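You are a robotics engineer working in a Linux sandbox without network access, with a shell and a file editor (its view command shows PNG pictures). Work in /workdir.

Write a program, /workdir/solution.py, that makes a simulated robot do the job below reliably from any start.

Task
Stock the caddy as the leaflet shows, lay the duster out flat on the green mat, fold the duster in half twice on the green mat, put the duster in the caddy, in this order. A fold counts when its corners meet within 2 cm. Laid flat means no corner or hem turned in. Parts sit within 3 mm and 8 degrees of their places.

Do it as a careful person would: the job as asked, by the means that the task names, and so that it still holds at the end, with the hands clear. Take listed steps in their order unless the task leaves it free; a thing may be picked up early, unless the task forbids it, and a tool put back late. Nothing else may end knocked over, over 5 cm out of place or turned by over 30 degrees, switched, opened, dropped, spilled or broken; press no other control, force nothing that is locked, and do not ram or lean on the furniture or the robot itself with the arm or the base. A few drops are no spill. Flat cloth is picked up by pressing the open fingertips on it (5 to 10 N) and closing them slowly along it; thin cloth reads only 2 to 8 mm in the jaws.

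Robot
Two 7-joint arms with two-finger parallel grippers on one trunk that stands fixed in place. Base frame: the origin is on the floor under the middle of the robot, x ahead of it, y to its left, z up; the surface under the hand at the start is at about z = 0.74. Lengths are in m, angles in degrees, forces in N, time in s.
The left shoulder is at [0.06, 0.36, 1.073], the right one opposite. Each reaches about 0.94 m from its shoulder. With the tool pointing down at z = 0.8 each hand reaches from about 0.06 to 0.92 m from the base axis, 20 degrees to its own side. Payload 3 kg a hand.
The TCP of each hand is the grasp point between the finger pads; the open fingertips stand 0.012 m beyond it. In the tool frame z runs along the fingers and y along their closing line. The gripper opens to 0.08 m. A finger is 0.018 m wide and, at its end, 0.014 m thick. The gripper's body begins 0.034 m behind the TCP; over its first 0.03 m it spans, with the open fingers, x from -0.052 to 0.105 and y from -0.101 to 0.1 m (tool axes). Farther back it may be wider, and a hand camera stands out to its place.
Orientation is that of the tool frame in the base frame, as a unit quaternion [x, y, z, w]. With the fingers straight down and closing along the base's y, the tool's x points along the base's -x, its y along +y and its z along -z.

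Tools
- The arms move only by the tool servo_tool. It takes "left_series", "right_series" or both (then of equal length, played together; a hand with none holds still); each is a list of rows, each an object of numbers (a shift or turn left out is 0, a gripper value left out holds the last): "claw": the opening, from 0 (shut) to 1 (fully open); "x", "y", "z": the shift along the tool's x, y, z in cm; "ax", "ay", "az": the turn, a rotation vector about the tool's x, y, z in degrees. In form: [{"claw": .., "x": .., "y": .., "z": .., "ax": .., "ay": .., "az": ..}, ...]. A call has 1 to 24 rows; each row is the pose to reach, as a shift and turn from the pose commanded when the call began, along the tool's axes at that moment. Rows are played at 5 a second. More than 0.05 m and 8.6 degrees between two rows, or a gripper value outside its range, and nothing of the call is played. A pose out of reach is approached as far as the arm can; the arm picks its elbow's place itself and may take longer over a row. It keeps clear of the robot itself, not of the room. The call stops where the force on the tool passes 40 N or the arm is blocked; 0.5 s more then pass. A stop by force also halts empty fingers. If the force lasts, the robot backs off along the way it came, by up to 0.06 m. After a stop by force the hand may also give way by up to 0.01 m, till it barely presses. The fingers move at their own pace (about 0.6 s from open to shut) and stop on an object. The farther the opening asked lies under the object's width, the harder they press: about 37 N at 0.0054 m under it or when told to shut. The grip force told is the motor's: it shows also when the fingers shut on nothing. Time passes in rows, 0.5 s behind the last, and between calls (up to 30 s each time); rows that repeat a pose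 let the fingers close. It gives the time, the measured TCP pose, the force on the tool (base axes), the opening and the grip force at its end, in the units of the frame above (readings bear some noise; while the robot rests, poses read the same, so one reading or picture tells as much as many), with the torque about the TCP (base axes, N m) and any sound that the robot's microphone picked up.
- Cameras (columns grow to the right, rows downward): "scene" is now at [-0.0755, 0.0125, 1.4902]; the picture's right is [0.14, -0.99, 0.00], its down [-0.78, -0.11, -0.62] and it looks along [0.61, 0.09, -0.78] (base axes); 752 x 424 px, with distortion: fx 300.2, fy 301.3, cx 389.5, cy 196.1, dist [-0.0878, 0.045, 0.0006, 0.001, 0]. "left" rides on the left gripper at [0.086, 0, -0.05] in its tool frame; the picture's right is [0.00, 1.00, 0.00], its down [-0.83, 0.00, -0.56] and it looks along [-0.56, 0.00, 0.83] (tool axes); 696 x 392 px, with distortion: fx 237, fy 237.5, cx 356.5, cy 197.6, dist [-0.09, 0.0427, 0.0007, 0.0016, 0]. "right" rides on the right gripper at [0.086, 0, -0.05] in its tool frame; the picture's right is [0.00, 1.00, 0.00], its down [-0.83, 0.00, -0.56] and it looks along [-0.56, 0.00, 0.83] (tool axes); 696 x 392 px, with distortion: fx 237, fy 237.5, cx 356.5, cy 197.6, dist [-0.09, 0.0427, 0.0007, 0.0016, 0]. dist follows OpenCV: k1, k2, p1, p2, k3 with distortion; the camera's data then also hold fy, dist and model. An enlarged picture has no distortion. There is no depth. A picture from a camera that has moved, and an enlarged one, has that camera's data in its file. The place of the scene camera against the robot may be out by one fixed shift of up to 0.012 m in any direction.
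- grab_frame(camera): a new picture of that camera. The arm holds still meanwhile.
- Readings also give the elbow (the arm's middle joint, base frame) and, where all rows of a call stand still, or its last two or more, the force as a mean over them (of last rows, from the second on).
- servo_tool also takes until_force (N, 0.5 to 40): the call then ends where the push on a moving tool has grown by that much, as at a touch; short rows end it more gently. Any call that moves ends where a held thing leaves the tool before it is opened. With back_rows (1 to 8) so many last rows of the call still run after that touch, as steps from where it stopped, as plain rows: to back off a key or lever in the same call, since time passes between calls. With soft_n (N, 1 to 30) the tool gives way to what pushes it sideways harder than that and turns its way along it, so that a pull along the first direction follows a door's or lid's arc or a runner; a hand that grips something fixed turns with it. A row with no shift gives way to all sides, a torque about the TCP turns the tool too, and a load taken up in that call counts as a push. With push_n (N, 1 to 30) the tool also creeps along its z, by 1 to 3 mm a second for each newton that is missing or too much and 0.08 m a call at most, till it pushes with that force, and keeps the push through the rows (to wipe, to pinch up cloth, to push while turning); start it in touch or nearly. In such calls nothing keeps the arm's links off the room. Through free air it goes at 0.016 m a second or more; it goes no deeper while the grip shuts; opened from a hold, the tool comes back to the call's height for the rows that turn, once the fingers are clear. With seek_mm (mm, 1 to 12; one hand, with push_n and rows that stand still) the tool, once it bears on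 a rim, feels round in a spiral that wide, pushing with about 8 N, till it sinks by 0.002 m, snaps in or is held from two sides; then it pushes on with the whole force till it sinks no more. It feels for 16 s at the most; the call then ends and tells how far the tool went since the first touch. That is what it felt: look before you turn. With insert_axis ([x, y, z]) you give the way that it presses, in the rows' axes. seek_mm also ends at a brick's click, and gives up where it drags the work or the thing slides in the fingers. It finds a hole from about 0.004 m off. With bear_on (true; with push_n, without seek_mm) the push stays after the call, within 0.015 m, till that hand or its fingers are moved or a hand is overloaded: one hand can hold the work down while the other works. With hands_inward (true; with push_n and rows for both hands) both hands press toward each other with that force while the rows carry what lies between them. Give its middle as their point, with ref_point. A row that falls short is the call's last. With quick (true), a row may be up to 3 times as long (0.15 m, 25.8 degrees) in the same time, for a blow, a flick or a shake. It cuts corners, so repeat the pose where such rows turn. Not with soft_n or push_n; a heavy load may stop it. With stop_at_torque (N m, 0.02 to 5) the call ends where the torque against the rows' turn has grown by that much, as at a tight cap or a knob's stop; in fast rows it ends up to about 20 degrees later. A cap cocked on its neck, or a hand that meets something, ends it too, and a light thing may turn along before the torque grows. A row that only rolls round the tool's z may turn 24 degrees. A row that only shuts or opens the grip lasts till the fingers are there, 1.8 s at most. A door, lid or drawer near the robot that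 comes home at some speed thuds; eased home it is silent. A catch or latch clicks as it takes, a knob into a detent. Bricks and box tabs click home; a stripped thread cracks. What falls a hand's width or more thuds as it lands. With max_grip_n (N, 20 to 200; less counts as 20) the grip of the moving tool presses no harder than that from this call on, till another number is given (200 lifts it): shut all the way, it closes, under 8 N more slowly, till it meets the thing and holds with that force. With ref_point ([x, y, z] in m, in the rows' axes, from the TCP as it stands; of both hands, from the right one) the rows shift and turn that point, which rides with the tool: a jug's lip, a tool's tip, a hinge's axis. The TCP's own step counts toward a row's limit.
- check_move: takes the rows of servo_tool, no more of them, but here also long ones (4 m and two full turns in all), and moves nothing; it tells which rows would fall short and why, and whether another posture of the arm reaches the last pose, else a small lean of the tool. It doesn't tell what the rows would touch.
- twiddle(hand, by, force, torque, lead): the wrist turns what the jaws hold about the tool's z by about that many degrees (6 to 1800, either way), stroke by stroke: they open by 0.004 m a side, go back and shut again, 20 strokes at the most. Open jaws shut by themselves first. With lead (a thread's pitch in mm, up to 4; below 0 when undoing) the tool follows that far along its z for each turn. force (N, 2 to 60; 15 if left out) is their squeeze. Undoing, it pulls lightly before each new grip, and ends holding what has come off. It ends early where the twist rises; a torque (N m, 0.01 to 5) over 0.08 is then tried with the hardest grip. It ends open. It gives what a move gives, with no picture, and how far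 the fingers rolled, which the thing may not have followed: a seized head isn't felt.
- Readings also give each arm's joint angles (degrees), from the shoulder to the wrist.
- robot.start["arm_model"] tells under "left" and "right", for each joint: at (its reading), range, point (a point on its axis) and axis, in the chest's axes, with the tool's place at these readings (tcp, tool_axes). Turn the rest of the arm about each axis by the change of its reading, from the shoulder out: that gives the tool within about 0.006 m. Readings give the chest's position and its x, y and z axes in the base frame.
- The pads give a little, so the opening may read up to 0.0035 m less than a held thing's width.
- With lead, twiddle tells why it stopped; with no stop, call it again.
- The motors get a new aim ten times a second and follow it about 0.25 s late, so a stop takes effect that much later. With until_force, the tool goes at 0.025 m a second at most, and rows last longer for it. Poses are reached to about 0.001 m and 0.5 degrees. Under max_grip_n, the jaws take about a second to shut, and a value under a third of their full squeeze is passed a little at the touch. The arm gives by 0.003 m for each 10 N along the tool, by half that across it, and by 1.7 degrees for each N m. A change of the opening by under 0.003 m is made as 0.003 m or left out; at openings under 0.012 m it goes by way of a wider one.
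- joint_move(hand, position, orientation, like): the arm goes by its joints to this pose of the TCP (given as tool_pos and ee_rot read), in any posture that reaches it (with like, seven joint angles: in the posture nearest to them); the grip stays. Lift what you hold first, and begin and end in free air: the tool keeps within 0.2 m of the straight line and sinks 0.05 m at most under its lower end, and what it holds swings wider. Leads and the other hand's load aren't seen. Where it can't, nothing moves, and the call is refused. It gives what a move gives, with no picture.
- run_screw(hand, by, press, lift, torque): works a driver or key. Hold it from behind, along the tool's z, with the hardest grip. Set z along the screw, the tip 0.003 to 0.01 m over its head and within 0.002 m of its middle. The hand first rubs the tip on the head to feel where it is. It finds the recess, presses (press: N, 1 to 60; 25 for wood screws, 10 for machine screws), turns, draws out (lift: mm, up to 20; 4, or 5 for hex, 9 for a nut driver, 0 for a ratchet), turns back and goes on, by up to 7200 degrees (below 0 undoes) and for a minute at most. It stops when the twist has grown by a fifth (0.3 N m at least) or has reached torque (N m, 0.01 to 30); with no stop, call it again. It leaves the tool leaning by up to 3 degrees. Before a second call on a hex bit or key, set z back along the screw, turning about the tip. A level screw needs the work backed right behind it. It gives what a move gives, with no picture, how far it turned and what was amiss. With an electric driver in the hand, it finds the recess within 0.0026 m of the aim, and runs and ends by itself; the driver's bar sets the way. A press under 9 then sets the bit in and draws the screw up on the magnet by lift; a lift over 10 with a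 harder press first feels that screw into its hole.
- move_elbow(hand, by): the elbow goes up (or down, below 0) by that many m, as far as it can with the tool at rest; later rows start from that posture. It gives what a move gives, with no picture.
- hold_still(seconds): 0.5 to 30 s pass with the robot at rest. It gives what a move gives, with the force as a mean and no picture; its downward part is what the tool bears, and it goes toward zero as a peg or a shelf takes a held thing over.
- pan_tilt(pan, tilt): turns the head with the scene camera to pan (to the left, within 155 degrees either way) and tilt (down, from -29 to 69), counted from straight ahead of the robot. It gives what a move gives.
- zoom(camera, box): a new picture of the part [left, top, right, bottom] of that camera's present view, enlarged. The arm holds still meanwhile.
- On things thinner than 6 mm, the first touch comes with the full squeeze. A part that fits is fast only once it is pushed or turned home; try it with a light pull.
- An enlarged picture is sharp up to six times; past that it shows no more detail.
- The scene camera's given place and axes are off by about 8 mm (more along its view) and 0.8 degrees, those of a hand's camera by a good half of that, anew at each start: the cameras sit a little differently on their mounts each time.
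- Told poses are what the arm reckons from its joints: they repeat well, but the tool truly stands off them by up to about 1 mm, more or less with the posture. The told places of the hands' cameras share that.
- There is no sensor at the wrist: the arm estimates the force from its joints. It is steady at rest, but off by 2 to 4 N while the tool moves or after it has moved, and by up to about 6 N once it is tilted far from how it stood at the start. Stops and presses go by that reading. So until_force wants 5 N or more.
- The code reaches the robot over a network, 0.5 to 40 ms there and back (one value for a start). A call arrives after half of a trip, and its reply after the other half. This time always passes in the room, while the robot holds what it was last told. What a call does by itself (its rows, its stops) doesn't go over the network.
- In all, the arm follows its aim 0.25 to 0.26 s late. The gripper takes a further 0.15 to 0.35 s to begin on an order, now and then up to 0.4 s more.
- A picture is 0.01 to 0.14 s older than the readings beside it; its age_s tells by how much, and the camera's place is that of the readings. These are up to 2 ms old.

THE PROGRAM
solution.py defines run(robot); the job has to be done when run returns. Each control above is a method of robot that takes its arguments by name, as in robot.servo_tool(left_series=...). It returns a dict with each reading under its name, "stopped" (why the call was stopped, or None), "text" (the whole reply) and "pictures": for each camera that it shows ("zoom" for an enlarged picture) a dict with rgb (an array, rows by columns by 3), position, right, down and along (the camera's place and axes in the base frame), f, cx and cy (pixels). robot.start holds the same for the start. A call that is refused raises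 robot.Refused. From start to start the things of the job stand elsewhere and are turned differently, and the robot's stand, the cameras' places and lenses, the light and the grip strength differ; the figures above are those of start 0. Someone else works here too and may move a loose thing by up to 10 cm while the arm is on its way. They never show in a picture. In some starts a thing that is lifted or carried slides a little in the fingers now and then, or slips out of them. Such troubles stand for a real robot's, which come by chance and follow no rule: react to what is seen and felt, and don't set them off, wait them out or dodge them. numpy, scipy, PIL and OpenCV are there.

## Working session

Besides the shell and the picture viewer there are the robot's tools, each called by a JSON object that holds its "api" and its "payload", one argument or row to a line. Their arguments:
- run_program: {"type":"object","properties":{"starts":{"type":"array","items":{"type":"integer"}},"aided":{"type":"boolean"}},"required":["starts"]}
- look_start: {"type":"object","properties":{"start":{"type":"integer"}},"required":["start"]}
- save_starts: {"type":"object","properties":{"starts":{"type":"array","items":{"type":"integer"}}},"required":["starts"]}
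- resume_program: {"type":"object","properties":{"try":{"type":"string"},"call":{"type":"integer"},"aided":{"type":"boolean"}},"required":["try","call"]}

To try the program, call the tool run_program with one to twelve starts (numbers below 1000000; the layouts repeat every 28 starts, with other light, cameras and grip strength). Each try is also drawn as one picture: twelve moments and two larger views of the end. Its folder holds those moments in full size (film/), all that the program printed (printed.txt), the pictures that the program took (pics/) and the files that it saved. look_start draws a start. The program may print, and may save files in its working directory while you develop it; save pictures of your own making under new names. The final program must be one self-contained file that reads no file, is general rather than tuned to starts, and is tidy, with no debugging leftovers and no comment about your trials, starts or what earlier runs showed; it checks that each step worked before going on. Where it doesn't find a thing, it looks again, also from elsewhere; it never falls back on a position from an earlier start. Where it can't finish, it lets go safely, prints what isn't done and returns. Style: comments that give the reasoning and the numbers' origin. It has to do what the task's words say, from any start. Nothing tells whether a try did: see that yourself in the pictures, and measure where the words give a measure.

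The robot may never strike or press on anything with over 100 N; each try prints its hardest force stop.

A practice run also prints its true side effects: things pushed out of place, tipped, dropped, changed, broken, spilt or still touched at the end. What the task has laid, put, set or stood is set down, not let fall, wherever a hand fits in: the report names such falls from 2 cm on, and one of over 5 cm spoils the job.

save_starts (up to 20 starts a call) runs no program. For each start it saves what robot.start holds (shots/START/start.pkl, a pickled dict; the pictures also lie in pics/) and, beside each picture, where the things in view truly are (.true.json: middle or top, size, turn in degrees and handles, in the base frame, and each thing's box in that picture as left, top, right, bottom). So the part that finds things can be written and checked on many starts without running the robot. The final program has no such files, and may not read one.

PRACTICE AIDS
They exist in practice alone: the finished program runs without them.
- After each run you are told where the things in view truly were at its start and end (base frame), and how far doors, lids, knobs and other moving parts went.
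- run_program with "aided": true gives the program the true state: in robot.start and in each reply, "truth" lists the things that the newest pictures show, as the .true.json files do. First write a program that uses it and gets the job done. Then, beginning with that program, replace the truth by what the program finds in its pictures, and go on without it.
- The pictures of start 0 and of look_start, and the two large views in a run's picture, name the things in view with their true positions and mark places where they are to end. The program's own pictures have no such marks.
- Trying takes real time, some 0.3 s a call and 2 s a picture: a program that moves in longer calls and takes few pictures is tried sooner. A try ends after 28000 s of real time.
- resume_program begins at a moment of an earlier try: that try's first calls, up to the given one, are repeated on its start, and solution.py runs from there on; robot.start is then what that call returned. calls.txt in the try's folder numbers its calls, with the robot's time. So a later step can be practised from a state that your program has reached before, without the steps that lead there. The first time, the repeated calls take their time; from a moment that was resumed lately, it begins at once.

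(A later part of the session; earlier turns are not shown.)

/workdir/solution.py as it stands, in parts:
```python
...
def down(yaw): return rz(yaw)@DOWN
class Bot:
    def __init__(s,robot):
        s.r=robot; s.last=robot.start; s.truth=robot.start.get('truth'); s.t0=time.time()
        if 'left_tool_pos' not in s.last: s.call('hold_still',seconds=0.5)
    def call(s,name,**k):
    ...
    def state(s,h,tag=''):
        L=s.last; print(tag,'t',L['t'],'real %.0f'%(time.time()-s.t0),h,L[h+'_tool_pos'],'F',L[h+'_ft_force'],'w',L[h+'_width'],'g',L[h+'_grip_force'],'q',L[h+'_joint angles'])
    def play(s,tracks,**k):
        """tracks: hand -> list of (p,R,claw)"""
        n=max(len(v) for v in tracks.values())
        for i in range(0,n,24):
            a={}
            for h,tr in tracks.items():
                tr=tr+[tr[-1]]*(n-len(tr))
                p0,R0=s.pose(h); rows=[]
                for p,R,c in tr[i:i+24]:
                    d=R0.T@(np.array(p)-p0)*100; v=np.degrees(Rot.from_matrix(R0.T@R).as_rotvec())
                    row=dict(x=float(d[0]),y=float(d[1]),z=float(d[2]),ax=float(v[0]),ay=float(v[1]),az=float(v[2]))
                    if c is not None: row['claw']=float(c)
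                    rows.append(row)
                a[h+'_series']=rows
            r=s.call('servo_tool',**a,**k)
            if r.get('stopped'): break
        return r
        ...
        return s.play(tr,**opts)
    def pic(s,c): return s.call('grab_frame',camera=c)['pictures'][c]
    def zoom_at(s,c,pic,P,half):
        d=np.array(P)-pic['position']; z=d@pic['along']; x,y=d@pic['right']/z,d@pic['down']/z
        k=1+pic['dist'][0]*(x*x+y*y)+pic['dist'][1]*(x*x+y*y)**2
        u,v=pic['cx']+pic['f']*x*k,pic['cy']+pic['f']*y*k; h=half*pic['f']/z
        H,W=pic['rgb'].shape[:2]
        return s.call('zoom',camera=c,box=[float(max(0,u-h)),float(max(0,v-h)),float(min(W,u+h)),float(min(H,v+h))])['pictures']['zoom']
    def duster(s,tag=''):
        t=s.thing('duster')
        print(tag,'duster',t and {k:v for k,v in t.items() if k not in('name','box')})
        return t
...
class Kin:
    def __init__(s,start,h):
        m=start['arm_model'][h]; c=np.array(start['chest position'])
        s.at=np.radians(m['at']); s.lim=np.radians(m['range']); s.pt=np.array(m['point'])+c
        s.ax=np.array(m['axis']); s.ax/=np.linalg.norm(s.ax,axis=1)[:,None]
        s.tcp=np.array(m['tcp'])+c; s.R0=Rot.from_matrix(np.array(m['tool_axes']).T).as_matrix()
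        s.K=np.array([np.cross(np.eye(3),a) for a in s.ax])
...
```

View /workdir/view/m.png

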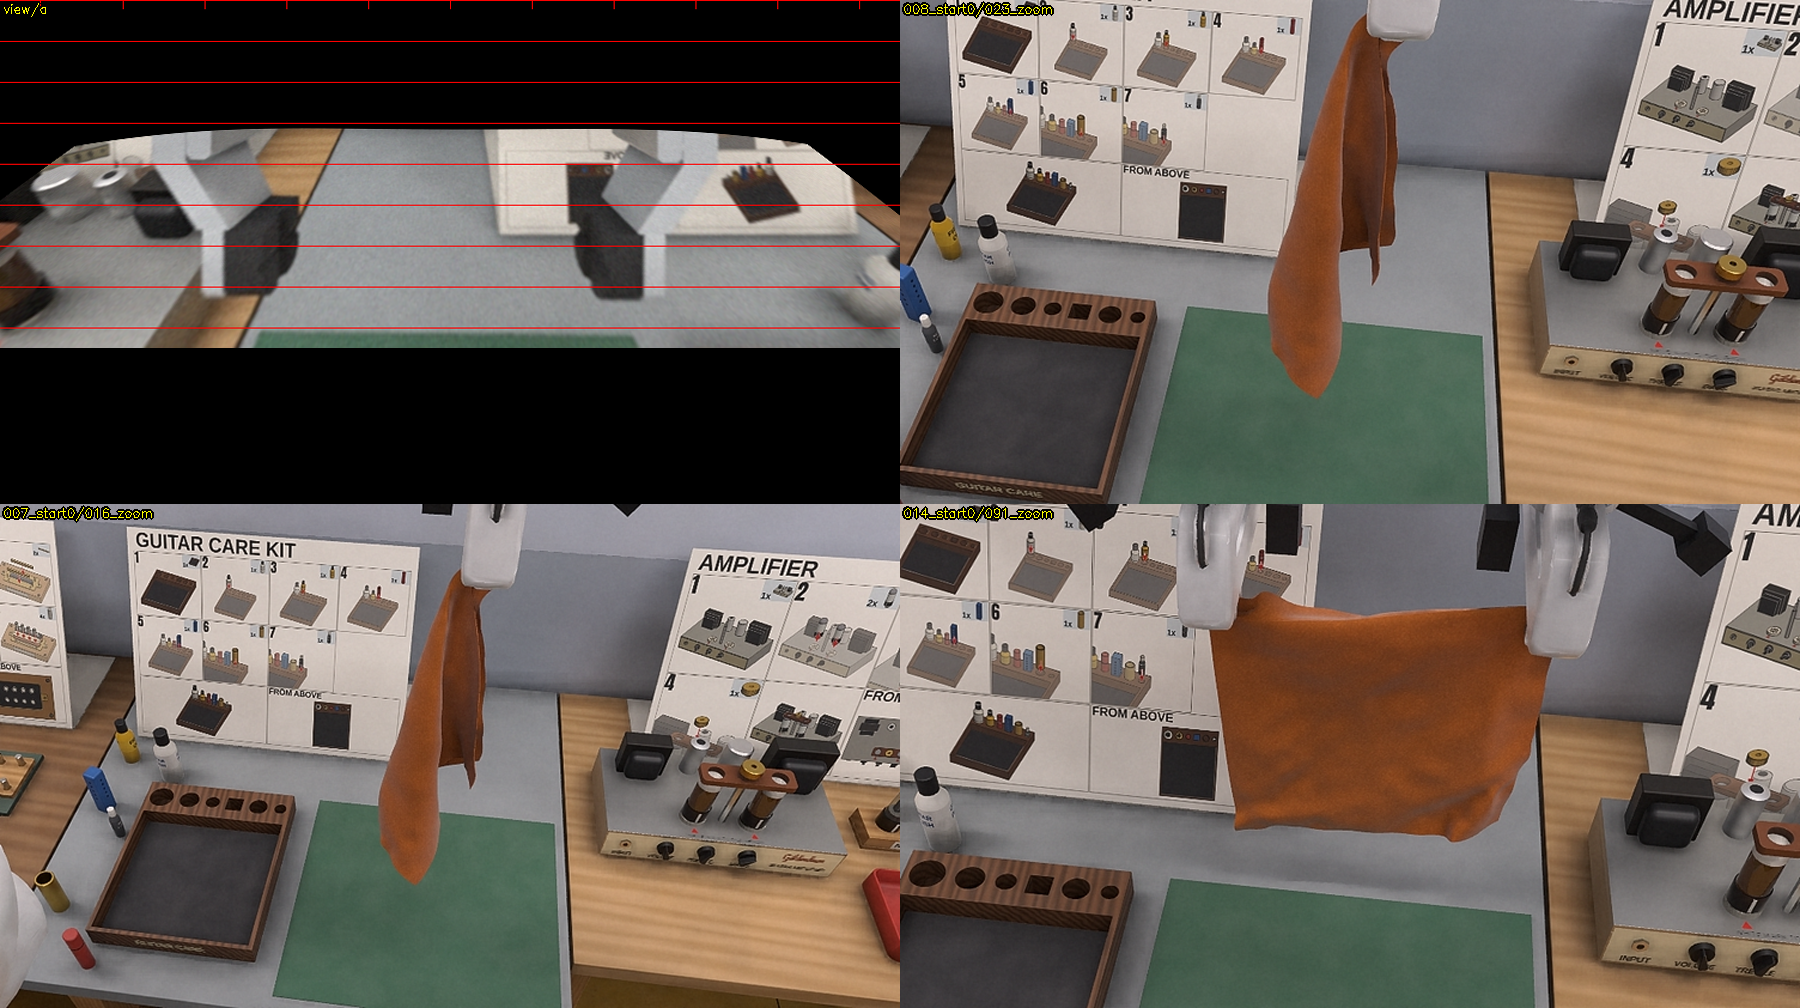

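```bash
mkdir -p /workdir/src && cd /workdir && cat > src/00_head.py <<'EOF'
"""Stock the guitar care caddy, then lay out, fold and stow the duster.

Everything is worked out in the table's frame: its origin lies on the table top under the middle
of the green mat, x points away from the robot, y towards the caddy and z up. Lengths are in m and
angles in degrees, except that joint angles are in radians.
"""
import itertools
import math
from collections import namedtuple

import cv2
import numpy as np
from scipy import ndimage
from scipy.optimize import least_squares
from scipy.spatial.transform import Rotation, Slerp

HANDS = ("left", "right")
UP = np.array([0.0, 0.0, 1.0])

# From the robot's description.
TABLE_HEIGHT = 0.74
FULL_OPENING = 0.08
TIP = 0.012                                   # the fingertips stand this far beyond the TCP
CAMERA = np.array([0.086, 0.0, -0.05])        # a hand's camera in the tool frame
ROW_SHIFT, ROW_TURN, ROWS = 0.045, 7.8, 24    # a little under the limits of servo_tool

# Sizes of the things of the job, measured in close pictures and by touch.
MAT_HALF = np.array([0.16, 0.17])
MAT_TOP = 0.002
RIM = 0.03                                    # height of the caddy
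FELT = 0.006                                  # height of the caddy's floor
CADDY_HALF = np.array([0.128, 0.105])
SIDE = 0.25                                   # the duster is a square


class Unfinished(Exception):
    """A step of the job can't be done."""

EOF
cat > src/10_geometry.py <<'EOF'

# ---------------------------------------------------------------------------------- geometry

def unit(v):
    return np.asarray(v, float) / np.linalg.norm(v)


def length(v):
    return float(np.linalg.norm(v))


def at(xy, z):
    return np.array([xy[0], xy[1], z], float)


def way(degrees):
    return np.array([math.cos(math.radians(degrees)), math.sin(math.radians(degrees))])


def heading(v):
    return math.degrees(math.atan2(v[1], v[0]))


def leftward(v):
    return np.array([-v[1], v[0]])


def wrap(degrees, period=360):
    return (degrees + period / 2) % period - period / 2


def spin(degrees, axis=UP):
    return Rotation.from_rotvec(np.radians(degrees) * unit(axis)).as_matrix()


def angle_between(a, b):
    return math.degrees(Rotation.from_matrix(a.T @ b).magnitude())


def downward(side, lean=0.0):
    """Tool axes with the fingers down and the camera towards the heading `side`.

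    `lean` tips the fingers towards the camera's side. It turns about the closing line, so both
    fingers stay level and can still grip an upright thing or press on the mat together."""
    return spin(side) @ spin(-lean, [0, 1, 0]) @ np.diag([1.0, -1.0, -1.0])


class Solid:
    """A box, or a cylinder along its third axis, that the arms keep clear of."""

    def __init__(self, centre, half, axes=np.eye(3), rod=False):
        self.centre, self.half, self.axes, self.rod = np.array(centre), np.array(half), axes, rod

    def distance(self, points):
        local = np.abs((points - self.centre) @ self.axes)
        if self.rod:
            local[..., 0] = local[..., 1] = np.hypot(local[..., 0], local[..., 1])
        out = local - self.half
        if self.rod:
            out = out[..., 1:]
        return np.linalg.norm(np.maximum(out, 0), axis=-1) + np.minimum(out.max(-1), 0)


def block(x, y, top):
    """The box that stands on the table between these x and these y."""
    return Solid([np.mean(x), np.mean(y), top / 2], [np.ptp(x) / 2, np.ptp(y) / 2, top / 2])

EOF
cat > src/20_camera.py <<'EOF'

# ----------------------------------------------------------------------------------- cameras

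class View:
    """A picture together with its camera's place and axes (right, down, along)."""

    def __init__(self, camera, picture, position, axes):
        self.camera, self.position, self.axes = camera, position, axes
        self.rgb = np.asarray(picture["rgb"], np.float32)
        self.focal = np.array([picture["f"], picture.get("fy", picture["f"])])
        self.middle = np.array([picture["cx"], picture["cy"]])
        self.dist = picture.get("dist", [0.0] * 5)

    def pixels(self, points):
        """Where the points show in the picture, and whether they do."""
        local = (np.asarray(points) - self.position) @ self.axes
        depth = np.maximum(local[..., 2], 1e-3)
        x, y = local[..., 0] / depth, local[..., 1] / depth
        k1, k2, p1, p2 = self.dist[:4]
        r2 = x * x + y * y
        k = 1 + k1 * r2 + k2 * r2 * r2
        uv = np.stack([x * k + 2 * p1 * x * y + p2 * (r2 + 2 * x * x),
                       y * k + p1 * (r2 + 2 * y * y) + 2 * p2 * x * y], -1) * self.focal + self.middle
        seen = (local[..., 2] > 0.02) & (uv >= 0).all(-1) & (uv <= np.array(self.rgb.shape[1::-1]) - 1).all(-1)
        if self.camera in HANDS:
            # The fingers begin 17 degrees below the camera's axis and hide what lies behind them.
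            seen &= y < math.tan(math.radians(15.5))
        return uv, seen

    def colours(self, points, image=None):
        """The colours at these points (or the values of another image of the same size)."""
        image = self.rgb if image is None else image
        uv, seen = self.pixels(points)
        layers = image.reshape(image.shape[:2] + (-1,))
        values = np.stack([ndimage.map_coordinates(layers[..., i], [uv[..., 1], uv[..., 0]], order=1, mode="nearest")
                           for i in range(layers.shape[2])], -1)
        return (values if image.ndim == 3 else values[..., 0]), seen


def level_grid(centre, half, z, step):
    """Points on a level plane; rows run along x and columns along y."""
    half = np.broadcast_to(half, 2)
    x, y = (centre[i] + np.arange(-round(half[i] / step), round(half[i] / step) + 1) * step for i in (0, 1))
    return np.stack(np.broadcast_arrays(x[:, None], y[None, :], z), -1).astype(float)


def blobs(mask):
    """The connected parts of a mask, largest first."""
    labels, count = ndimage.label(mask)
    order = np.argsort(-np.bincount(labels.ravel(), minlength=count + 1)[1:])
    return (labels == i + 1 for i in order)


def edge_offsets(view, points, normals, reach, signal, contrast, run=0.003):
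    """How far along its normal from each point `signal` of the colour falls; NaN where it doesn't.

    The profile is averaged over `run` either way along the edge, against the grain of the picture."""
    steps = np.linspace(-reach, reach, 41)
    along = np.cross(normals, UP)[:, None, None] * np.linspace(-run, run, 5)[None, None, :, None]
    rgb, seen = view.colours(points[:, None, None] + normals[:, None, None] * steps[None, :, None, None] + along)
    profiles = signal(rgb).mean(2)
    offsets = np.full(len(points), np.nan)
    for i, profile in enumerate(profiles):
        inside, outside = np.median(profile[:7]), np.median(profile[-7:])
        level = profile - (inside + outside) / 2
        falls = np.flatnonzero((level[:-1] > 0) & (level[1:] <= 0))
        if seen[i].all() and inside - outside > contrast and len(falls) == 1:
            j = falls[0]
            offsets[i] = steps[j] + (steps[1] - steps[0]) * level[j] / (level[j] - level[j + 1])
    return offsets


def greenness(rgb):
    return 2 * rgb[..., 1] - rgb[..., 0] - rgb[..., 2]

EOF
cat > src/30_arm.py <<'EOF'

# -------------------------------------------------------------------------------------- arms

def hand_points(opening):
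    """Points on the outside of the gripper in the tool frame, close enough to meet a thin tube.

    The body is 0.064 thick; only its plug and the camera stand out to the told limits."""
    body = itertools.product(np.linspace(-0.032, 0.032, 6), np.linspace(-0.101, 0.101, 17), [-0.034])
    shoulders = itertools.product([-0.032, 0.032], np.linspace(-0.101, 0.101, 5), [-0.1])
    plug = itertools.product([-0.052], [-0.03, 0.0, 0.03], [-0.045, -0.1])
    camera = itertools.product([0.05, 0.065, 0.08, 0.093, 0.105], [-0.024, -0.008, 0.008, 0.024], [-0.034])
    profile = [(0, TIP), (0.007, TIP), (0.014, TIP), (0.014, -0.004), (0.021, -0.015), (0.028, -0.025)]
    fingers = [(x, s * (opening / 2 + y), z) for x in (-0.009, 0, 0.009) for s in (-1, 1) for y, z in profile]
    return np.array([*body, *shoulders, *plug, *camera, (0.112, 0, -0.07), *fingers])


class Arm:
    """Kinematics of one arm from robot.start["arm_model"], for many postures at once."""

    # Balls that fill the hand and the wrist: x, y, z in the tool frame, and the radius.
    HAND_BALLS = np.array([[0, 0, -0.012, 0.026], [0.086, 0, -0.055, 0.028], [-0.035, 0, -0.075, 0.02]]
                          + [[0, y, -0.066, 0.036] for y in (-0.07, -0.035, 0, 0.035, 0.07)]
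                          + [[0, 0, -0.13, 0.05], [0, 0, -0.185, 0.055], [0, 0, -0.24, 0.055]])
    RADII = np.r_[HAND_BALLS[:, 3], 0.075, 0.07, 0.065, 0.065, 0.08, 0.07, 0.07, 0.08]

    def __init__(self, model, origin, axes):
        self.zero = np.radians(model["at"])
        self.low, self.high = np.radians(model["range"]).T
        self.points = np.array(model["point"]) @ axes.T + origin
        self.axes = np.array([unit(axes @ a) for a in model["axis"]])
        self.tcp = axes @ model["tcp"] + origin
        self.tool = Rotation.from_matrix(axes @ np.transpose(model["tool_axes"])).as_matrix()
        self.shoulder = self.points[0]

    def forward(self, q):
        """TCP, tool axes, and the point and axis of each joint."""
        turn, shift = np.tile(np.eye(3), (len(q), 1, 1)), np.zeros((len(q), 3))
        points, axes = np.zeros((2, len(q), 7, 3))
        for i in range(7):
            points[:, i], axes[:, i] = turn @ self.points[i] + shift, turn @ self.axes[i]
            cross, by = np.cross(np.eye(3), self.axes[i]), (q[:, i] - self.zero[i])[:, None, None]
            turn = turn @ (np.eye(3) + np.sin(by) * cross + (1 - np.cos(by)) * (cross @ cross))
            shift = points[:, i] - turn @ self.points[i]
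        return turn @ self.tcp + shift, turn @ self.tool, points, axes

    def guess(self, p, R):
        """The elbow-up posture, swung towards p and rolled towards R."""
        q = np.tile(np.radians([0.0, 15, 0, 125, 0, 40, 0]), (len(p), 1))
        tcp, tool, _, axes = (a[0] for a in self.forward(q[:1]))
        out = p - self.shoulder
        swing = wrap(np.degrees(np.arctan2(out[:, 1], out[:, 0])) - heading(tcp - self.shoulder))
        roll = np.degrees(np.arctan2(R[:, 1, 1], R[:, 0, 1])) - heading(tool[:, 1]) - swing
        middle = np.degrees(self.low[6] + self.high[6]) / 2
        q[:, 0] = np.radians(swing * np.sign(axes[0, 2]))
        q[:, 6] = np.radians(middle + wrap(roll * np.sign(axes[6, 2]) - middle))
        return q

    def solve(self, p, R, q, steps=12):
        """Postures near q that bring the tool to p and R, and by how much they miss.

        Damped least squares; the spare freedom keeps the elbow upright, as the robot does."""
        for _ in range(steps):
            q = np.clip(q, self.low, self.high)
            tcp, tool, points, axes = self.forward(q)
            miss = np.c_[p - tcp, 0.3 * Rotation.from_matrix(R @ tool.transpose(0, 2, 1)).as_rotvec()]
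            J = np.concatenate([np.cross(axes, tcp[:, None] - points), 0.3 * axes], 2).transpose(0, 2, 1)
            wish = -0.3 * q * [0, 0, 1, 0, 0, 0, 0]
            step = np.linalg.solve(J @ J.transpose(0, 2, 1) + 3e-4 * np.eye(6), miss[..., None] - J @ wish[..., None])
            step = (J.transpose(0, 2, 1) @ step)[..., 0] + wish
            q = q + step / np.maximum(1, np.abs(step).max(1) / 0.4)[:, None]
        return np.clip(q, self.low, self.high), np.linalg.norm(miss, axis=1)

    def strain(self, q):
        """0 in the free range; 1 for each joint at its limit or for an elbow all but straight."""
        low = np.where(np.arange(7) == 3, np.radians(30), self.low)
        room = np.degrees(np.minimum(q - low, self.high - q)) / [15, 15, 15, 9, 15, 15, 20]
        return (np.maximum(0, 1 - room) ** 2).sum(-1)

    def balls(self, q):
        """Centres of the balls that fill the arm, from the fingers up to the shoulder."""
        tcp, tool, points, _ = self.forward(q)
        shoulder, upper, elbow, wrist = points[:, 0], points[:, 2], points[:, 3], points[:, 5]
        links = [wrist + (elbow - wrist) * f for f in (0, 0.25, 0.5, 0.75, 1)]
        links += [shoulder + (upper - shoulder) * f for f in (0.8, 0.4, 0)]
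        return np.concatenate([tcp[:, None] + self.HAND_BALLS[:, :3] @ tool.transpose(0, 2, 1), np.stack(links, 1)], 1)


def arms_apart(balls, others):
    """The gap between two arms for each pair of postures."""
    gaps = np.linalg.norm(balls[:, :, None] - others[:, None], axis=-1) - Arm.RADII[:, None] - Arm.RADII
    return gaps.min((1, 2))


def other(hand):
    return HANDS[hand == "left"]


class Rig:
    """The robot as seen from the table: readings, pictures, planning and moves."""

    def __init__(self, robot):
        self.robot, self.last = robot, robot.start
        self.mounts = {hand: np.zeros(6) for hand in HANDS}   # each camera's shift and turn off its told place
        self.solids = {}
        self.set_frame(np.array([0, 0, TABLE_HEIGHT]), np.eye(3))

    def set_frame(self, origin, axes):
        self.origin, self.axes = origin, axes
        start = self.robot.start
        chest = axes.T @ (start["chest position"] - origin), axes.T @ np.transpose(start["chest axes"])
        self.arms = {hand: Arm(start["arm_model"][hand], *chest) for hand in HANDS}

    def shift_frame(self, shift, turn):
        self.set_frame(self.origin + self.axes @ shift, self.axes @ spin(turn))

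    def call(self, name, **arguments):
        reply = getattr(self.robot, name)(**arguments)
        if "left_tool_pos" in reply:
            self.last = reply
        return reply

    # Readings and pictures.

    def pose(self, hand):
        return (self.axes.T @ (self.last[hand + "_tool_pos"] - self.origin),
                self.axes.T @ Rotation.from_quat(self.last[hand + "_ee_rot"]).as_matrix())

    def joints(self, hand):
        return np.radians(self.last[hand + "_joint angles"])[None]

    def opening(self, hand):
        return self.last[hand + "_width"]

    def force(self, hand):
        return self.axes.T @ self.last[hand + "_ft_force"]

    def view(self, camera, picture):
        position = self.axes.T @ (picture["position"] - self.origin)
        axes = self.axes.T @ np.stack([picture[k] for k in ("right", "down", "along")], 1)
        if camera in HANDS:
            mount = self.mounts[camera]
            position, axes = position + axes @ mount[:3], axes @ Rotation.from_rotvec(mount[3:]).as_matrix()
        return View(camera, picture, position, axes)

    def look(self, camera):
        return self.view(camera, self.call("grab_frame", camera=camera)["pictures"][camera])

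    def zoom(self, view, points):
        """An enlargement of the part of `view` that holds these points."""
        uv = view.pixels(np.reshape(points, (-1, 3)))[0]
        size = np.array(view.rgb.shape[1::-1])
        low = np.clip(uv.min(0), 0, size - 20)
        box = np.r_[low, np.clip(uv.max(0), low + 20, size)]
        return self.view(view.camera, self.call("zoom", camera=view.camera, box=box.tolist())["pictures"]["zoom"])

    # Planning.

    def clearance(self, hand, q, opening, ignore=()):
        """For each posture, the smallest gap between this arm and the things in the room."""
        arm = self.arms[hand]
        tcp, tool = arm.forward(q)[:2]
        points = tcp[:, None] + hand_points(opening) @ tool.transpose(0, 2, 1)
        balls = arm.balls(q)[:, 8:-3]
        gap = np.full(len(q), 0.1)
        for name, solid in self.solids.items():
            if name not in ignore:
                gap = np.minimum(gap, (solid.distance(balls) - arm.RADII[8:-3]).min(1))
                near = solid.distance(tcp) < 0.2
                gap[near] = np.minimum(gap[near], solid.distance(points[near]).min(1))
        return gap

    def weigh(self, hand, paths, opening=FULL_OPENING, ignore=(), start=None):
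        """Cost and postures of each path (a list of poses); a cost over 10 rules a path out.

        The cost rises as joints near their limits and as gaps shrink below 25 mm."""
        arm = self.arms[hand]
        P, R = (np.array([[pose[i] for pose in path] for path in paths]) for i in (0, 1))
        q = arm.guess(P[:, 0], R[:, 0]) if start is None else np.repeat(start, len(P), 0)
        postures, cost = [], np.zeros(len(P))
        for k in range(P.shape[1]):
            q, miss = arm.solve(P[:, k], R[:, k], q, 12 if k else 25)
            tight = np.maximum(0, 1 - self.clearance(hand, q, opening, ignore) / 0.025)
            cost = np.maximum(cost, 8 * arm.strain(q) + 3000 * np.maximum(0, miss - 0.001) + 10 * tight ** 2)
            postures.append(q)
        return cost, np.stack(postures, 1)

    def effort(self, hand, q):
        """A small cost for how far the joints have to go to these postures."""
        return 0.2 * np.abs(q - self.joints(hand)).max(-1)

    # Moves.

    def play(self, tracks, **options):
        """Send rows of (position, axes, opening or None) for one hand or both; None unless stopped."""
        for first in range(0, max(map(len, tracks.values())), ROWS):
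            series = {}
            for hand, track in tracks.items():
                p0, R0 = self.pose(hand)
                series[hand + "_series"] = rows = []
                for p, R, opening in track[first:first + ROWS]:
                    step = np.r_[100 * R0.T @ (p - p0), Rotation.from_matrix(R0.T @ R).as_rotvec(degrees=True)]
                    rows.append(dict(zip(("x", "y", "z", "ax", "ay", "az"), step.tolist())))
                    if opening is not None:
                        rows[-1]["claw"] = float(np.clip(opening / FULL_OPENING, 0, 1))
            stopped = self.call("servo_tool", **series, **options)["stopped"]
            if stopped:
                return stopped
        return None

    def glide(self, paths, speed=0.2, opening=None, ease=2, rest=0, **options):
        """Go through the poses of each hand's path in step, gathering speed over `ease` rows."""
        paths = {hand: [self.pose(hand)] + list(path) for hand, path in paths.items()}
        spans = np.max([[max(length(b[0] - a[0]) / min(speed / 5, ROW_SHIFT), angle_between(a[1], b[1]) / ROW_TURN, 1e-3)
                         for a, b in zip(path, path[1:])] for path in paths.values()], 0)
        marks = np.r_[0, np.cumsum(spans)]
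        count = math.ceil(marks[-1]) + 2 * (ease - 1)
        pace = np.minimum(ease, np.minimum(np.arange(1, count + 1), np.arange(count, 0, -1)))
        times = np.minimum(np.cumsum(pace) / pace.sum(), 1) * marks[-1]
        times = np.r_[times, [marks[-1]] * rest]
        tracks = {}
        for hand, path in paths.items():
            positions = np.stack([np.interp(times, marks, [p[i] for p, _ in path]) for i in range(3)], 1)
            axes = Slerp(marks, Rotation.from_matrix([R for _, R in path]))(times).as_matrix()
            tracks[hand] = [(p, R, opening) for p, R in zip(positions, axes)]
        return self.play(tracks, **options)

    def route(self, hand, goal, posture, floor=0.0, opening=FULL_OPENING):
        """Poses that lead to the goal over everything in the way, and their smallest gap.

        The hand rises, crosses as the joints would (which keeps the wrist's roll in range and the
        hand off its own shoulder) and comes down. The lowest crossing with room to spare is taken."""
        arm, (p, R), best = self.arms[hand], self.pose(hand), None
        others = self.arms[other(hand)].balls(self.joints(other(hand)))
        for height in floor + np.array([0, 0.05, 0.1, 0.16, 0.23, 0.3, 0.36]):
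            ends = np.array([at(p, max(p[2], height)), at(goal[0], max(goal[0][2], height))])
            q = arm.solve(ends, np.array([R, goal[1]]), np.r_[self.joints(hand), posture[None]])[0]
            share = np.linspace(0, 1, 13)[:, None]
            q = q[0] + (q[1] - q[0]) * share
            tcp, tool = arm.forward(q)[:2]
            tcp[:, 2] = ends[0, 2] + (ends[1, 2] - ends[0, 2]) * share[:, 0]
            q, miss = arm.solve(tcp, tool, q, 6)
            gaps = np.minimum(self.clearance(hand, q, opening), arms_apart(arm.balls(q), others))
            gap = (gaps - 3 * miss).min()
            if best is None or gap > best[1] + 0.003:
                best = list(zip(tcp, tool)) + [goal], gap
            if gap > 0.025:
                break
        return best

    def travel(self, hand, goal, posture=None, floor=0.0, opening=None, speed=0.22):
        """Bring the tool to the goal through free air; the other arm makes way if it has to."""
        if posture is None:
            posture = self.weigh(hand, [[goal]])[1][0, 0]
        for _ in range(3):
            span = max(self.opening(hand), opening or 0)
            path, gap = self.route(hand, goal, posture, floor, span)
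            if gap < 0.015 and not self.parked(other(hand)) and self.opening(other(hand)) > 0.01:
                self.park(other(hand))
                path = self.route(hand, goal, posture, floor, span)[0]
            self.glide({hand: path}, speed, opening)
            if self.reached(hand, goal):
                return True
        return False

    def reached(self, hand, goal, within=0.005):
        p, R = self.pose(hand)
        return length(p - goal[0]) < within and angle_between(R, goal[1]) < 3

    def parking(self, hand):
        """A pose out to the arm's own side, higher than the leaflets, the tallest things about."""
        swing = heading(self.axes[0]) + (65 if hand == "left" else -65)
        return at(self.arms[hand].shoulder[:2] + 0.4 * way(swing), 0.36), downward(swing + 180)

    def parked(self, hand):
        return length(self.pose(hand)[0] - self.parking(hand)[0]) < 0.03

    def park(self, hand):
        if not self.parked(hand):
            goal = self.parking(hand)
            posture = self.weigh(hand, [[goal]])[1][0, 0]
            self.glide({hand: self.route(hand, goal, posture, opening=self.opening(hand))[0]}, 0.22)

    def set_opening(self, hands, opening, rows=4):
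        """The fingers begin up to 0.75 s late, so the pose is repeated till they are there."""
        rows = [{"claw": float(opening / FULL_OPENING)}] * rows
        return self.call("servo_tool", **{hand + "_series": rows for hand in hands})["stopped"]


def vantage(target, distance, side, lean):
    """The tool's pose from which its camera has the target in the middle of its free field.

    That field runs from the picture's top (-6 degrees off the tool's z) to the fingers (50)."""
    R = downward(side, lean)
    sight = R @ [-math.sin(math.radians(22)), 0, math.cos(math.radians(22))]
    return np.asarray(target) - distance * sight - R @ CAMERA, R


def look_from(rig, hands, target, distance, sides=range(0, 360, 15), leans=(22, 10, 0), opening=None):
    """Look at the target from the first of the leans that comes easily to one of these hands."""
    options = []
    for hand in hands:
        poses = [vantage(target, distance, side, lean) for lean in leans for side in sides]
        cost, q = rig.weigh(hand, [[pose] for pose in poses])
        cost += rig.effort(hand, q[:, 0]) + 0.8 * np.repeat(np.arange(len(leans)), len(sides))
        i = np.argmin(cost)
        options.append((cost[i], hand, poses[i], q[i, 0]))
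    _, hand, pose, posture = min(options, key=lambda option: option[0])
    rig.travel(hand, pose, posture, opening=opening)
    return rig.look(hand)

EOF
cat > src/40_table.py <<'EOF'

# --------------------------------------------------------------------------------- the table

def mat_in(view):
    """Middle and heading of the mat in a picture of the room, or None."""
    step = 0.004
    grid = level_grid([0.5, 0], [0.55, 0.9], MAT_TOP, step)
    rgb, seen = view.colours(grid)
    green = ndimage.binary_opening(seen & (greenness(rgb) > 0.1 * rgb.sum(-1)), iterations=2)
    for blob in itertools.islice(blobs(green), 3):
        corners = cv2.boxPoints(cv2.minAreaRect(grid[blob][:, :2].astype(np.float32))).astype(float)
        sides = corners[1] - corners[0], corners[2] - corners[1]
        if all(0.28 < length(side) < 0.38 for side in sides) and blob.sum() * step ** 2 > 0.06:
            # Of the mat's four headings, the table's x is the one that points away from the robot.
            middle = corners.mean(0)
            return middle, heading(middle) + wrap(heading(sides[0]) - heading(middle), 90)
    return None


def find_table(rig):
    """Set the table's frame roughly, from the head's camera."""
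    found = mat_in(rig.view("scene", rig.robot.start["pictures"]["scene"]))
    for pan in (0, 30, -30, 60, -60):
        if found:
            break
        for hand in HANDS:
            rig.park(hand)
        rig.call("pan_tilt", pan=pan, tilt=52)
        found = mat_in(rig.look("scene"))
    if not found:
        raise Unfinished("the green mat is nowhere to be seen")
    rig.shift_frame(at(found[0], 0), found[1])
    # Keep-out boxes. Behind the table stands the wall, and the benches to either side carry other
    # people's work (up to 0.15 high) and leaflets. Until the caddy's half of the table has been
    # looked at, it counts as full up to the height of the tallest part.
    rig.solids.update({"wall": block([0.47, 0.6], [-1.5, 1.5], 1.5),
                       "right bench": block([0.08, 0.47], [-1.5, -0.22], 0.16),
                       "right leaflet": block([0.29, 0.47], [-1.5, -0.2], 0.275),
                       "left bench": block([-0.2, 0.47], [0.56, 1.5], 0.05),
                       "left leaflet": block([0.25, 0.47], [0.56, 1.5], 0.275),
                       "leaflet": block([0.19, 0.47], [0.04, 0.53], 0.275),
                       "unseen": block([-0.2, 0.47], [0.18, 0.56], 0.1)})


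def mat_edges(view, reach):
    """Points of the mat's outline that show in the view, each with its side's outward normal."""
    normals = np.repeat([[1.0, 0, 0], [0, 1, 0], [-1, 0, 0], [0, -1, 0]], 14, 0)
    along = np.cross(UP, normals) * np.tile(np.linspace(-0.87, 0.87, 14), 4)[:, None]
    points = (normals + along) * at(MAT_HALF, 0) + MAT_TOP * UP
    offsets = edge_offsets(view, points, normals, reach, greenness, 20)
    found = np.isfinite(offsets)
    return (points + normals * offsets[:, None])[found], normals[found]


def fit_mount(views, reach, move_mat):
    """The camera's shift and turn, and the mat's, that best line up the mat's edges in all views."""
    sights = []
    for view in views:
        points, normals = mat_edges(view, reach)
        sights.append((view, (points - view.position) @ view.axes, normals))
    # Expected errors: the camera's as told; the mat's as left by the head's camera.
    spread = np.r_[[0.005] * 3, [0.01] * 3, [0.02, 0.02, 0.001, 2.0] if move_mat else [3e-4, 3e-4, 3e-4, 0.05]]

    def misses(x):
        out = []
        for view, rays, normals in sights:
            origin = view.position + view.axes @ x[:3] - x[6:9]
            rays = rays @ (view.axes @ Rotation.from_rotvec(x[3:6]).as_matrix()).T
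            points = (origin + rays * ((MAT_TOP - origin[2]) / rays[:, 2:])) @ spin(x[9])
            out.append((points * normals).sum(1) - np.abs(normals[:, :2]) @ MAT_HALF)
        return np.concatenate(out)

    x = least_squares(lambda x: np.r_[misses(x) / 0.0007, x / spread], np.zeros(10), loss="soft_l1", x_scale=spread).x
    return x, np.abs(misses(x))


def calibrate(rig, hand, move_mat):
    """Find how a hand's camera really sits, from views of the mat with the wrist rolled widely.

    The told place is out by some 5 mm, which is more than the play of the parts in their holes."""
    for distance in (0.36, 0.32, 0.40):
        tours = [[vantage([0, 0, 0], distance, side + roll, lean) for roll, lean in zip(rolls, (0, 15, 0))]
                 for side in range(0, 360, 15) for rolls in ((-75, 0, 75), (75, 0, -75))]
        cost, q = rig.weigh(hand, tours)
        best = np.argmin(cost + rig.effort(hand, q[:, 0]))
        views = []
        for pose, posture in zip(tours[best], q[best]):
            rig.travel(hand, pose, posture, opening=FULL_OPENING)
            views.append(rig.look(hand))
        for reach in (0.03, 0.012, 0.006):
            x, misses = fit_mount(views, reach, move_mat)
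            rig.mounts[hand] = rig.mounts[hand] + x[:6]
            if move_mat:
                rig.shift_frame(x[6:9], x[9])
            for view in views:
                position = view.position + view.axes @ x[:3]
                axes = view.axes @ Rotation.from_rotvec(x[3:6]).as_matrix()
                view.position, view.axes = spin(-x[9]) @ (position - x[6:9]), spin(-x[9]) @ axes
        if len(misses) > 70 and np.median(misses) < 0.001:
            return views
    raise Unfinished("the %s camera can't be lined up with the mat" % hand)

EOF
cat > dev/dbg.py <<'EOF'

# ======================================================================= development only
import pickle, time
np.set_printoptions(precision=4, suppress=True, linewidth=200)
LOG = open("log.txt", "w", buffering=1)
T0 = time.time()
def log(*a): print(*a, file=LOG)
_call = Rig.call
def call(self, name, **k):
    r = _call(self, name, **k)
    self.n = getattr(self, "n", 0) + 1
    if r.get("truth"): self.truth = r["truth"]
    if r.get("stopped") or "short" in r.get("text", ""):
        log("   call", self.n, name, "stopped:", r.get("stopped"), "|", r["text"][:200].replace("\n", " "))
    return r
Rig.call = call
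VIEWS = []
_view = Rig.view
def view(self, camera, picture):
    v = _view(self, camera, picture)
    VIEWS.append(dict(camera=camera, picture=picture, origin=self.origin.copy(), axes=self.axes.copy(), mounts=dict(self.mounts),
                      truth=getattr(self, "truth", None), last={k: x for k, x in self.last.items() if k not in ("pictures", "truth", "text")}, tag=getattr(self, "tag", "")))
    return v
Rig.view = view
def dump(): pickle.dump(VIEWS, open("views.pkl", "wb"))
def thing(rig, n):
    for t in getattr(rig, "truth", None) or []:
        if t["name"] == n: return t
def T(rig, p): return (np.array(p) - rig.origin) @ rig.axes
def corners(rig): return T(rig, thing(rig, "duster")["own_corners"])
def gaps(rig, tag):
    t = thing(rig, "duster")
    if t is None: return log(tag, "no truth")
    K = corners(rig); log(tag, "open", t["lies_open"], "top %.3f" % (t["top_z"] - .74), (K * 1000).round().astype(int).tolist(), "gaps", [int(1000 * length(K[i] - K[j])) for i in range(4) for j in range(i)])
def state(rig, h, tag=""):
    L = rig.last; log(tag, "t", L["t"], "real %.0f" % (time.time() - T0), h, rig.pose(h)[0], "F", rig.force(h).round(1), "w", L[h + "_width"], "g", L[h + "_grip_force"], "q", L[h + "_joint angles"])
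def resumed(robot, start):
    s0 = pickle.load(open("/workdir/shots/%d/start.pkl" % (start % 28), "rb"))
    if "arm_model" not in robot.start:
        r = robot.hold_still(seconds=0.5)
        class Wrap:
            def __getattr__(s, n): return getattr(robot, n)
        w = Wrap(); w.start = dict(r, arm_model=s0["arm_model"], pictures=s0["pictures"]); return w
    return robot
EOF
cat > dev/s1.py <<'EOF'
def run(robot):
    rig = Rig(robot)
    try:
        find_table(rig); log("rough", rig.origin, heading(rig.axes[:, 0]))
        hand = min(HANDS, key=lambda h: length(rig.arms[h].shoulder[:2] - [0.05, 0.33]))
        rig.park(other(hand)); state(rig, other(hand), "parked")
        calibrate(rig, hand, True); log("fine", rig.origin, heading(rig.axes[:, 0]), rig.mounts[hand], thing(rig, "green mat")); state(rig, hand)
        v = look_from(rig, [hand], [0.03, 0.36, 0], 0.36); state(rig, hand)
        side = heading(rig.pose(hand)[1][:, 0])
        v = look_from(rig, [hand], [0.03, 0.38, 0.02], 0.33, sides=[side + 80, side - 80, side + 60, side - 60], leans=(0, 10)); state(rig, hand)
        v = look_from(rig, [hand], [0.113, 0.306, 0.03], 0.24); state(rig, hand)
        rig.zoom(v, level_grid([0.113, 0.306], [0.03, 0.12], RIM, 0.03))
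    finally:
        dump()
EOF
cat > mk.sh <<'EOF'
#!/bin/bash
# usage: mk.sh [dev files...]  -> solution.py
cd /workdir; cat src/*.py "$@" > solution.py && python3 -m pyflakes solution.py 2>/dev/null | head; python3 -c "import ast;ast.parse(open('solution.py').read())"
EOF
chmod +x mk.sh; ./mk.sh dev/dbg.py dev/s1.py
cat > dev/fake.py <<'EOF'
"""A kinematic stand-in for the robot: checks rows and planning without the simulator."""
import pickle, numpy as np, json, glob
from scipy.spatial.transform import Rotation
class Fake:
    class Refused(Exception): pass
    def __init__(s, n, S):
        s.start = pickle.load(open('/workdir/shots/%d/start.pkl' % n, 'rb')); s.S = S
        s.arms = {h: S.Arm(s.start['arm_model'][h], np.array(s.start['chest position']), np.eye(3)) for h in S.HANDS}
        s.q = {h: np.radians(s.start[h + '_joint angles'])[None] for h in S.HANDS}; s.w = {h: 0.08 for h in S.HANDS}; s.t = 0; s.trace = []; s.short = []
        s.T = {}
        for f in glob.glob('/workdir/shots/%d/pics/*.true.json' % n):
            for t in json.load(open(f))['things']: s.T[t['name']] = t
    def read(s):
        r = dict(t=round(s.t, 1), stopped=None, text='')
        for h in s.q:
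            p, R = s.arms[h].forward(s.q[h])[:2]
            r.update({h + '_tool_pos': p[0].tolist(), h + '_ee_rot': Rotation.from_matrix(R[0]).as_quat().tolist(), h + '_joint angles': np.degrees(s.q[h][0]).round(2).tolist(), h + '_width': s.w[h], h + '_grip_force': 0, h + '_ft_force': [0, 0, 0]})
        return r
    def servo_tool(s, left_series=None, right_series=None, **k):
        ser = {h: x for h, x in (('left', left_series), ('right', right_series)) if x}
        base = {h: [a[0] for a in s.arms[h].forward(s.q[h])[:2]] for h in ser}; prev = dict(base)
        n = len(next(iter(ser.values()))); assert 1 <= n <= 24 and all(len(x) == n for x in ser.values())
        for i in range(n):
            for h, rows in ser.items():
                g = rows[i].get; p0, R0 = base[h]
                p = p0 + R0 @ np.array([g('x', 0), g('y', 0), g('z', 0)]) / 100; R = R0 @ Rotation.from_rotvec([g('ax', 0), g('ay', 0), g('az', 0)], degrees=True).as_matrix()
                assert np.linalg.norm(p - prev[h][0]) < 0.05 + 1e-9 or s.short, 'shift'
                assert s.S.angle_between(R, prev[h][1]) < 8.6 or s.short, 'turn'
                prev[h] = p, R
                s.q[h], m = s.arms[h].solve(p[None], R[None], s.q[h], 5)
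                if m[0] > 0.003: s.short.append((round(s.t, 1), h, round(float(m[0]), 3)))
                if 'claw' in rows[i]: s.w[h] = rows[i]['claw'] * 0.08
            s.t += 0.2; s.trace.append((s.t, dict(s.q), dict(s.w)))
        s.t += 0.5
        return s.read()
    def hold_still(s, seconds): s.t += seconds; return s.read()
EOF
cat > dev/t1.py <<'EOF'
import sys,time; sys.path[:0]=['/workdir','/workdir/dev']
import os; os.chdir('/tmp')
import solution as S, numpy as np
from fake import Fake
for n in range(28):
    f=Fake(n,S); rig=S.Rig(f); t=time.time(); S.find_table(rig); m=f.T['green mat']
    rig.look=lambda h:None
    hand=min(S.HANDS,key=lambda h:S.length(rig.arms[h].shoulder[:2]-[0.05,0.33]))
    rig.park(S.other(hand))
    tours=[[S.vantage([0,0,0],0.36,side+roll,lean) for roll,lean in zip(rolls,(0,15,0))] for side in range(0,360,15) for rolls in((-75,0,75),(75,0,-75))]
    cost,q=rig.weigh(hand,tours); b=np.argmin(cost+rig.effort(hand,q[:,0]))
    ok=[rig.travel(hand,p,x) for p,x in zip(tours[b],q[b])]
    S.look_from(rig,[hand],[0.03,0.36,0],0.36); S.look_from(rig,[hand],[0.113,0.306,0.03],0.24)
    print(n,hand,(rig.origin-m['top']).round(3),round(S.heading(rig.axes[:,0])-m['yaw']+90,1),round(cost[b],2),ok,round(f.t),f.short[:3],'%.1fs'%(time.time()-t))
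EOF
python3 dev/t1.py
```

```text
0 left [ 0.017 -0.013 -0.002] 0.0 0.0 [True, True, True] 26 [] 0.5s
1 left [-0.009 -0.003 -0.002] 0.0 0.0 [True, True, True] 22 [] 0.5s
2 left [-0.021  0.001 -0.002] 0.0 0.0 [True, True, True] 22 [] 0.5s
3 left [-0.011 -0.007 -0.002] 0.7 0.0 [True, True, True] 19 [] 0.4s
4 right [ 0.009 -0.001 -0.002] 0.0 0.0 [True, True, True] 17 [] 0.3s
5 left [-0.007  0.005 -0.002] 0.0 0.0 [True, True, True] 24 [] 0.5s
6 left [-0.009 -0.003 -0.002] 0.0 0.0 [True, True, True] 22 [] 0.5s
7 left [ 0.007  0.009 -0.002] 0.0 0.0 [True, True, True] 22 [] 0.4s
8 left [-0.022  0.003 -0.002] 1.4 0.0 [True, True, True] 24 [] 0.5s
9 left [ 0.001  0.011 -0.002] 0.0 0.0 [True, True, True] 19 [] 0.4s
10 left [ 0.013  0.019 -0.002] 0.0 0.0 [True, True, True] 18 [] 0.3s
11 left [-0.001  0.007 -0.002] 0.0 0.0 [True, True, True] 22 [] 0.5s
12 left [-0.003 -0.005 -0.002] 0.0 0.0 [True, True, True] 18 [] 0.4s
13 left [ 0.013 -0.009 -0.002] 0.0 0.0 [True, True, True] 22 [] 0.5s
14 left [-0.001  0.021 -0.002] 0.0 0.0 [True, True, True] 23 [] 0.5s
15 left [-0.003 -0.001 -0.002] 0.0 0.0 [True, True, True] 20 [] 0.4s
16 left [-0.015  0.001 -0.002] 0.0 0.0 [True, True, True] 21 [] 0.5s
17 left [-0.001  0.009 -0.002] 0.0 0.0 [True, True, True] 19 [] 0.4s
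18 left [-0.003 -0.011 -0.002] 0.0 0.0 [True, True, True] 22 [] 0.5s
19 left [ 0.015  0.013 -0.002] -0.7 0.0 [True, True, True] 18 [] 0.4s
20 left [-0.007  0.001 -0.002] 0.0 0.0 [True, True, True] 22 [] 0.5s
21 left [-0.009 -0.009 -0.002] 0.0 0.0 [True, True, True] 18 [] 0.4s
22 left [-0.007 -0.001 -0.002] 0.0 0.0 [True, True, True] 24 [] 0.5s
23 left [ 0.007 -0.015 -0.002] 0.0 0.0 [True, True, True] 23 [] 0.5s
24 left [ 0.011  0.009 -0.002] 0.0 0.0 [True, True, True] 22 [] 0.5s
25 left [ 0.001 -0.009 -0.002] 0.0 0.0 [True, True, True] 19 [] 0.4s
26 left [ 0.001  0.013 -0.002] 0.0 0.0 [True, True, True] 19 [] 0.4s
27 left [ 0.017  0.001 -0.002] 0.0 0.0 [True, True, True] 21 [] 0.5s
```

```bash
cd /workdir && python3 - <<'EOF'
import re
s=open('src/20_camera.py').read()
s=s.replace("    return 2 * rgb[..., 1] - rgb[..., 0] - rgb[..., 2]\n","    return 2 * rgb[..., 1] - rgb[..., 0] - np.maximum(rgb[..., 0], rgb[..., 2])\n")
open('src/20_camera.py','w').write(s)
s=open('src/40_table.py').read()
s=s.replace("for reach in (0.03, 0.012, 0.006):","for reach in (0.04, 0.015, 0.006):")
open('src/40_table.py','w').write(s)
EOF
./mk.sh dev/dbg.py dev/s1.py; python3 dev/t1.py | cut -c1-50 | head -28 | paste - -
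```

```text
0 left [ 0.017 -0.013 -0.002] 0.0 0.0 [True, True,	1 left [-0.009 -0.003 -0.002] 0.0 0.0 [True, True,
2 left [-0.021  0.001 -0.002] 0.0 0.0 [True, True,	3 left [-0.011 -0.007 -0.002] 0.7 0.0 [True, True,
4 right [ 0.009 -0.001 -0.002] 0.0 0.0 [True, True	5 left [-0.007  0.005 -0.002] 0.0 0.0 [True, True,
6 left [-0.009 -0.003 -0.002] 0.0 0.0 [True, True,	7 left [ 0.007  0.009 -0.002] 0.0 0.0 [True, True,
8 left [-0.022  0.003 -0.002] 1.4 0.0 [True, True,	9 left [ 0.001  0.011 -0.002] 0.0 0.0 [True, True,
10 left [ 0.013  0.019 -0.002] 0.0 0.0 [True, True	11 left [-0.001  0.007 -0.002] 0.0 0.0 [True, True
12 left [-0.003 -0.005 -0.002] 0.0 0.0 [True, True	13 left [ 0.013 -0.009 -0.002] 0.0 0.0 [True, True
14 left [-0.001  0.021 -0.002] 0.0 0.0 [True, True	15 left [-0.003 -0.001 -0.002] 0.0 0.0 [True, True
16 left [-0.015  0.001 -0.002] 0.0 0.0 [True, True	17 left [-0.001  0.009 -0.002] 0.0 0.0 [True, True
18 left [-0.003 -0.011 -0.002] 0.0 0.0 [True, True	19 left [ 0.015  0.013 -0.002] -0.7 0.0 [True, Tru
20 left [-0.007  0.001 -0.002] 0.0 0.0 [True, True	21 left [-0.009 -0.009 -0.002] 0.0 0.0 [True, True
22 left [-0.007 -0.001 -0.002] 0.0 0.0 [True, True	23 left [ 0.007 -0.015 -0.002] 0.0 0.0 [True, True
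24 left [ 0.011  0.009 -0.002] 0.0 0.0 [True, True	25 left [ 0.001 -0.009 -0.002] 0.0 0.0 [True, True
26 left [ 0.001  0.013 -0.002] 0.0 0.0 [True, True	27 left [ 0.017  0.001 -0.002] 0.0 0.0 [True, True
```

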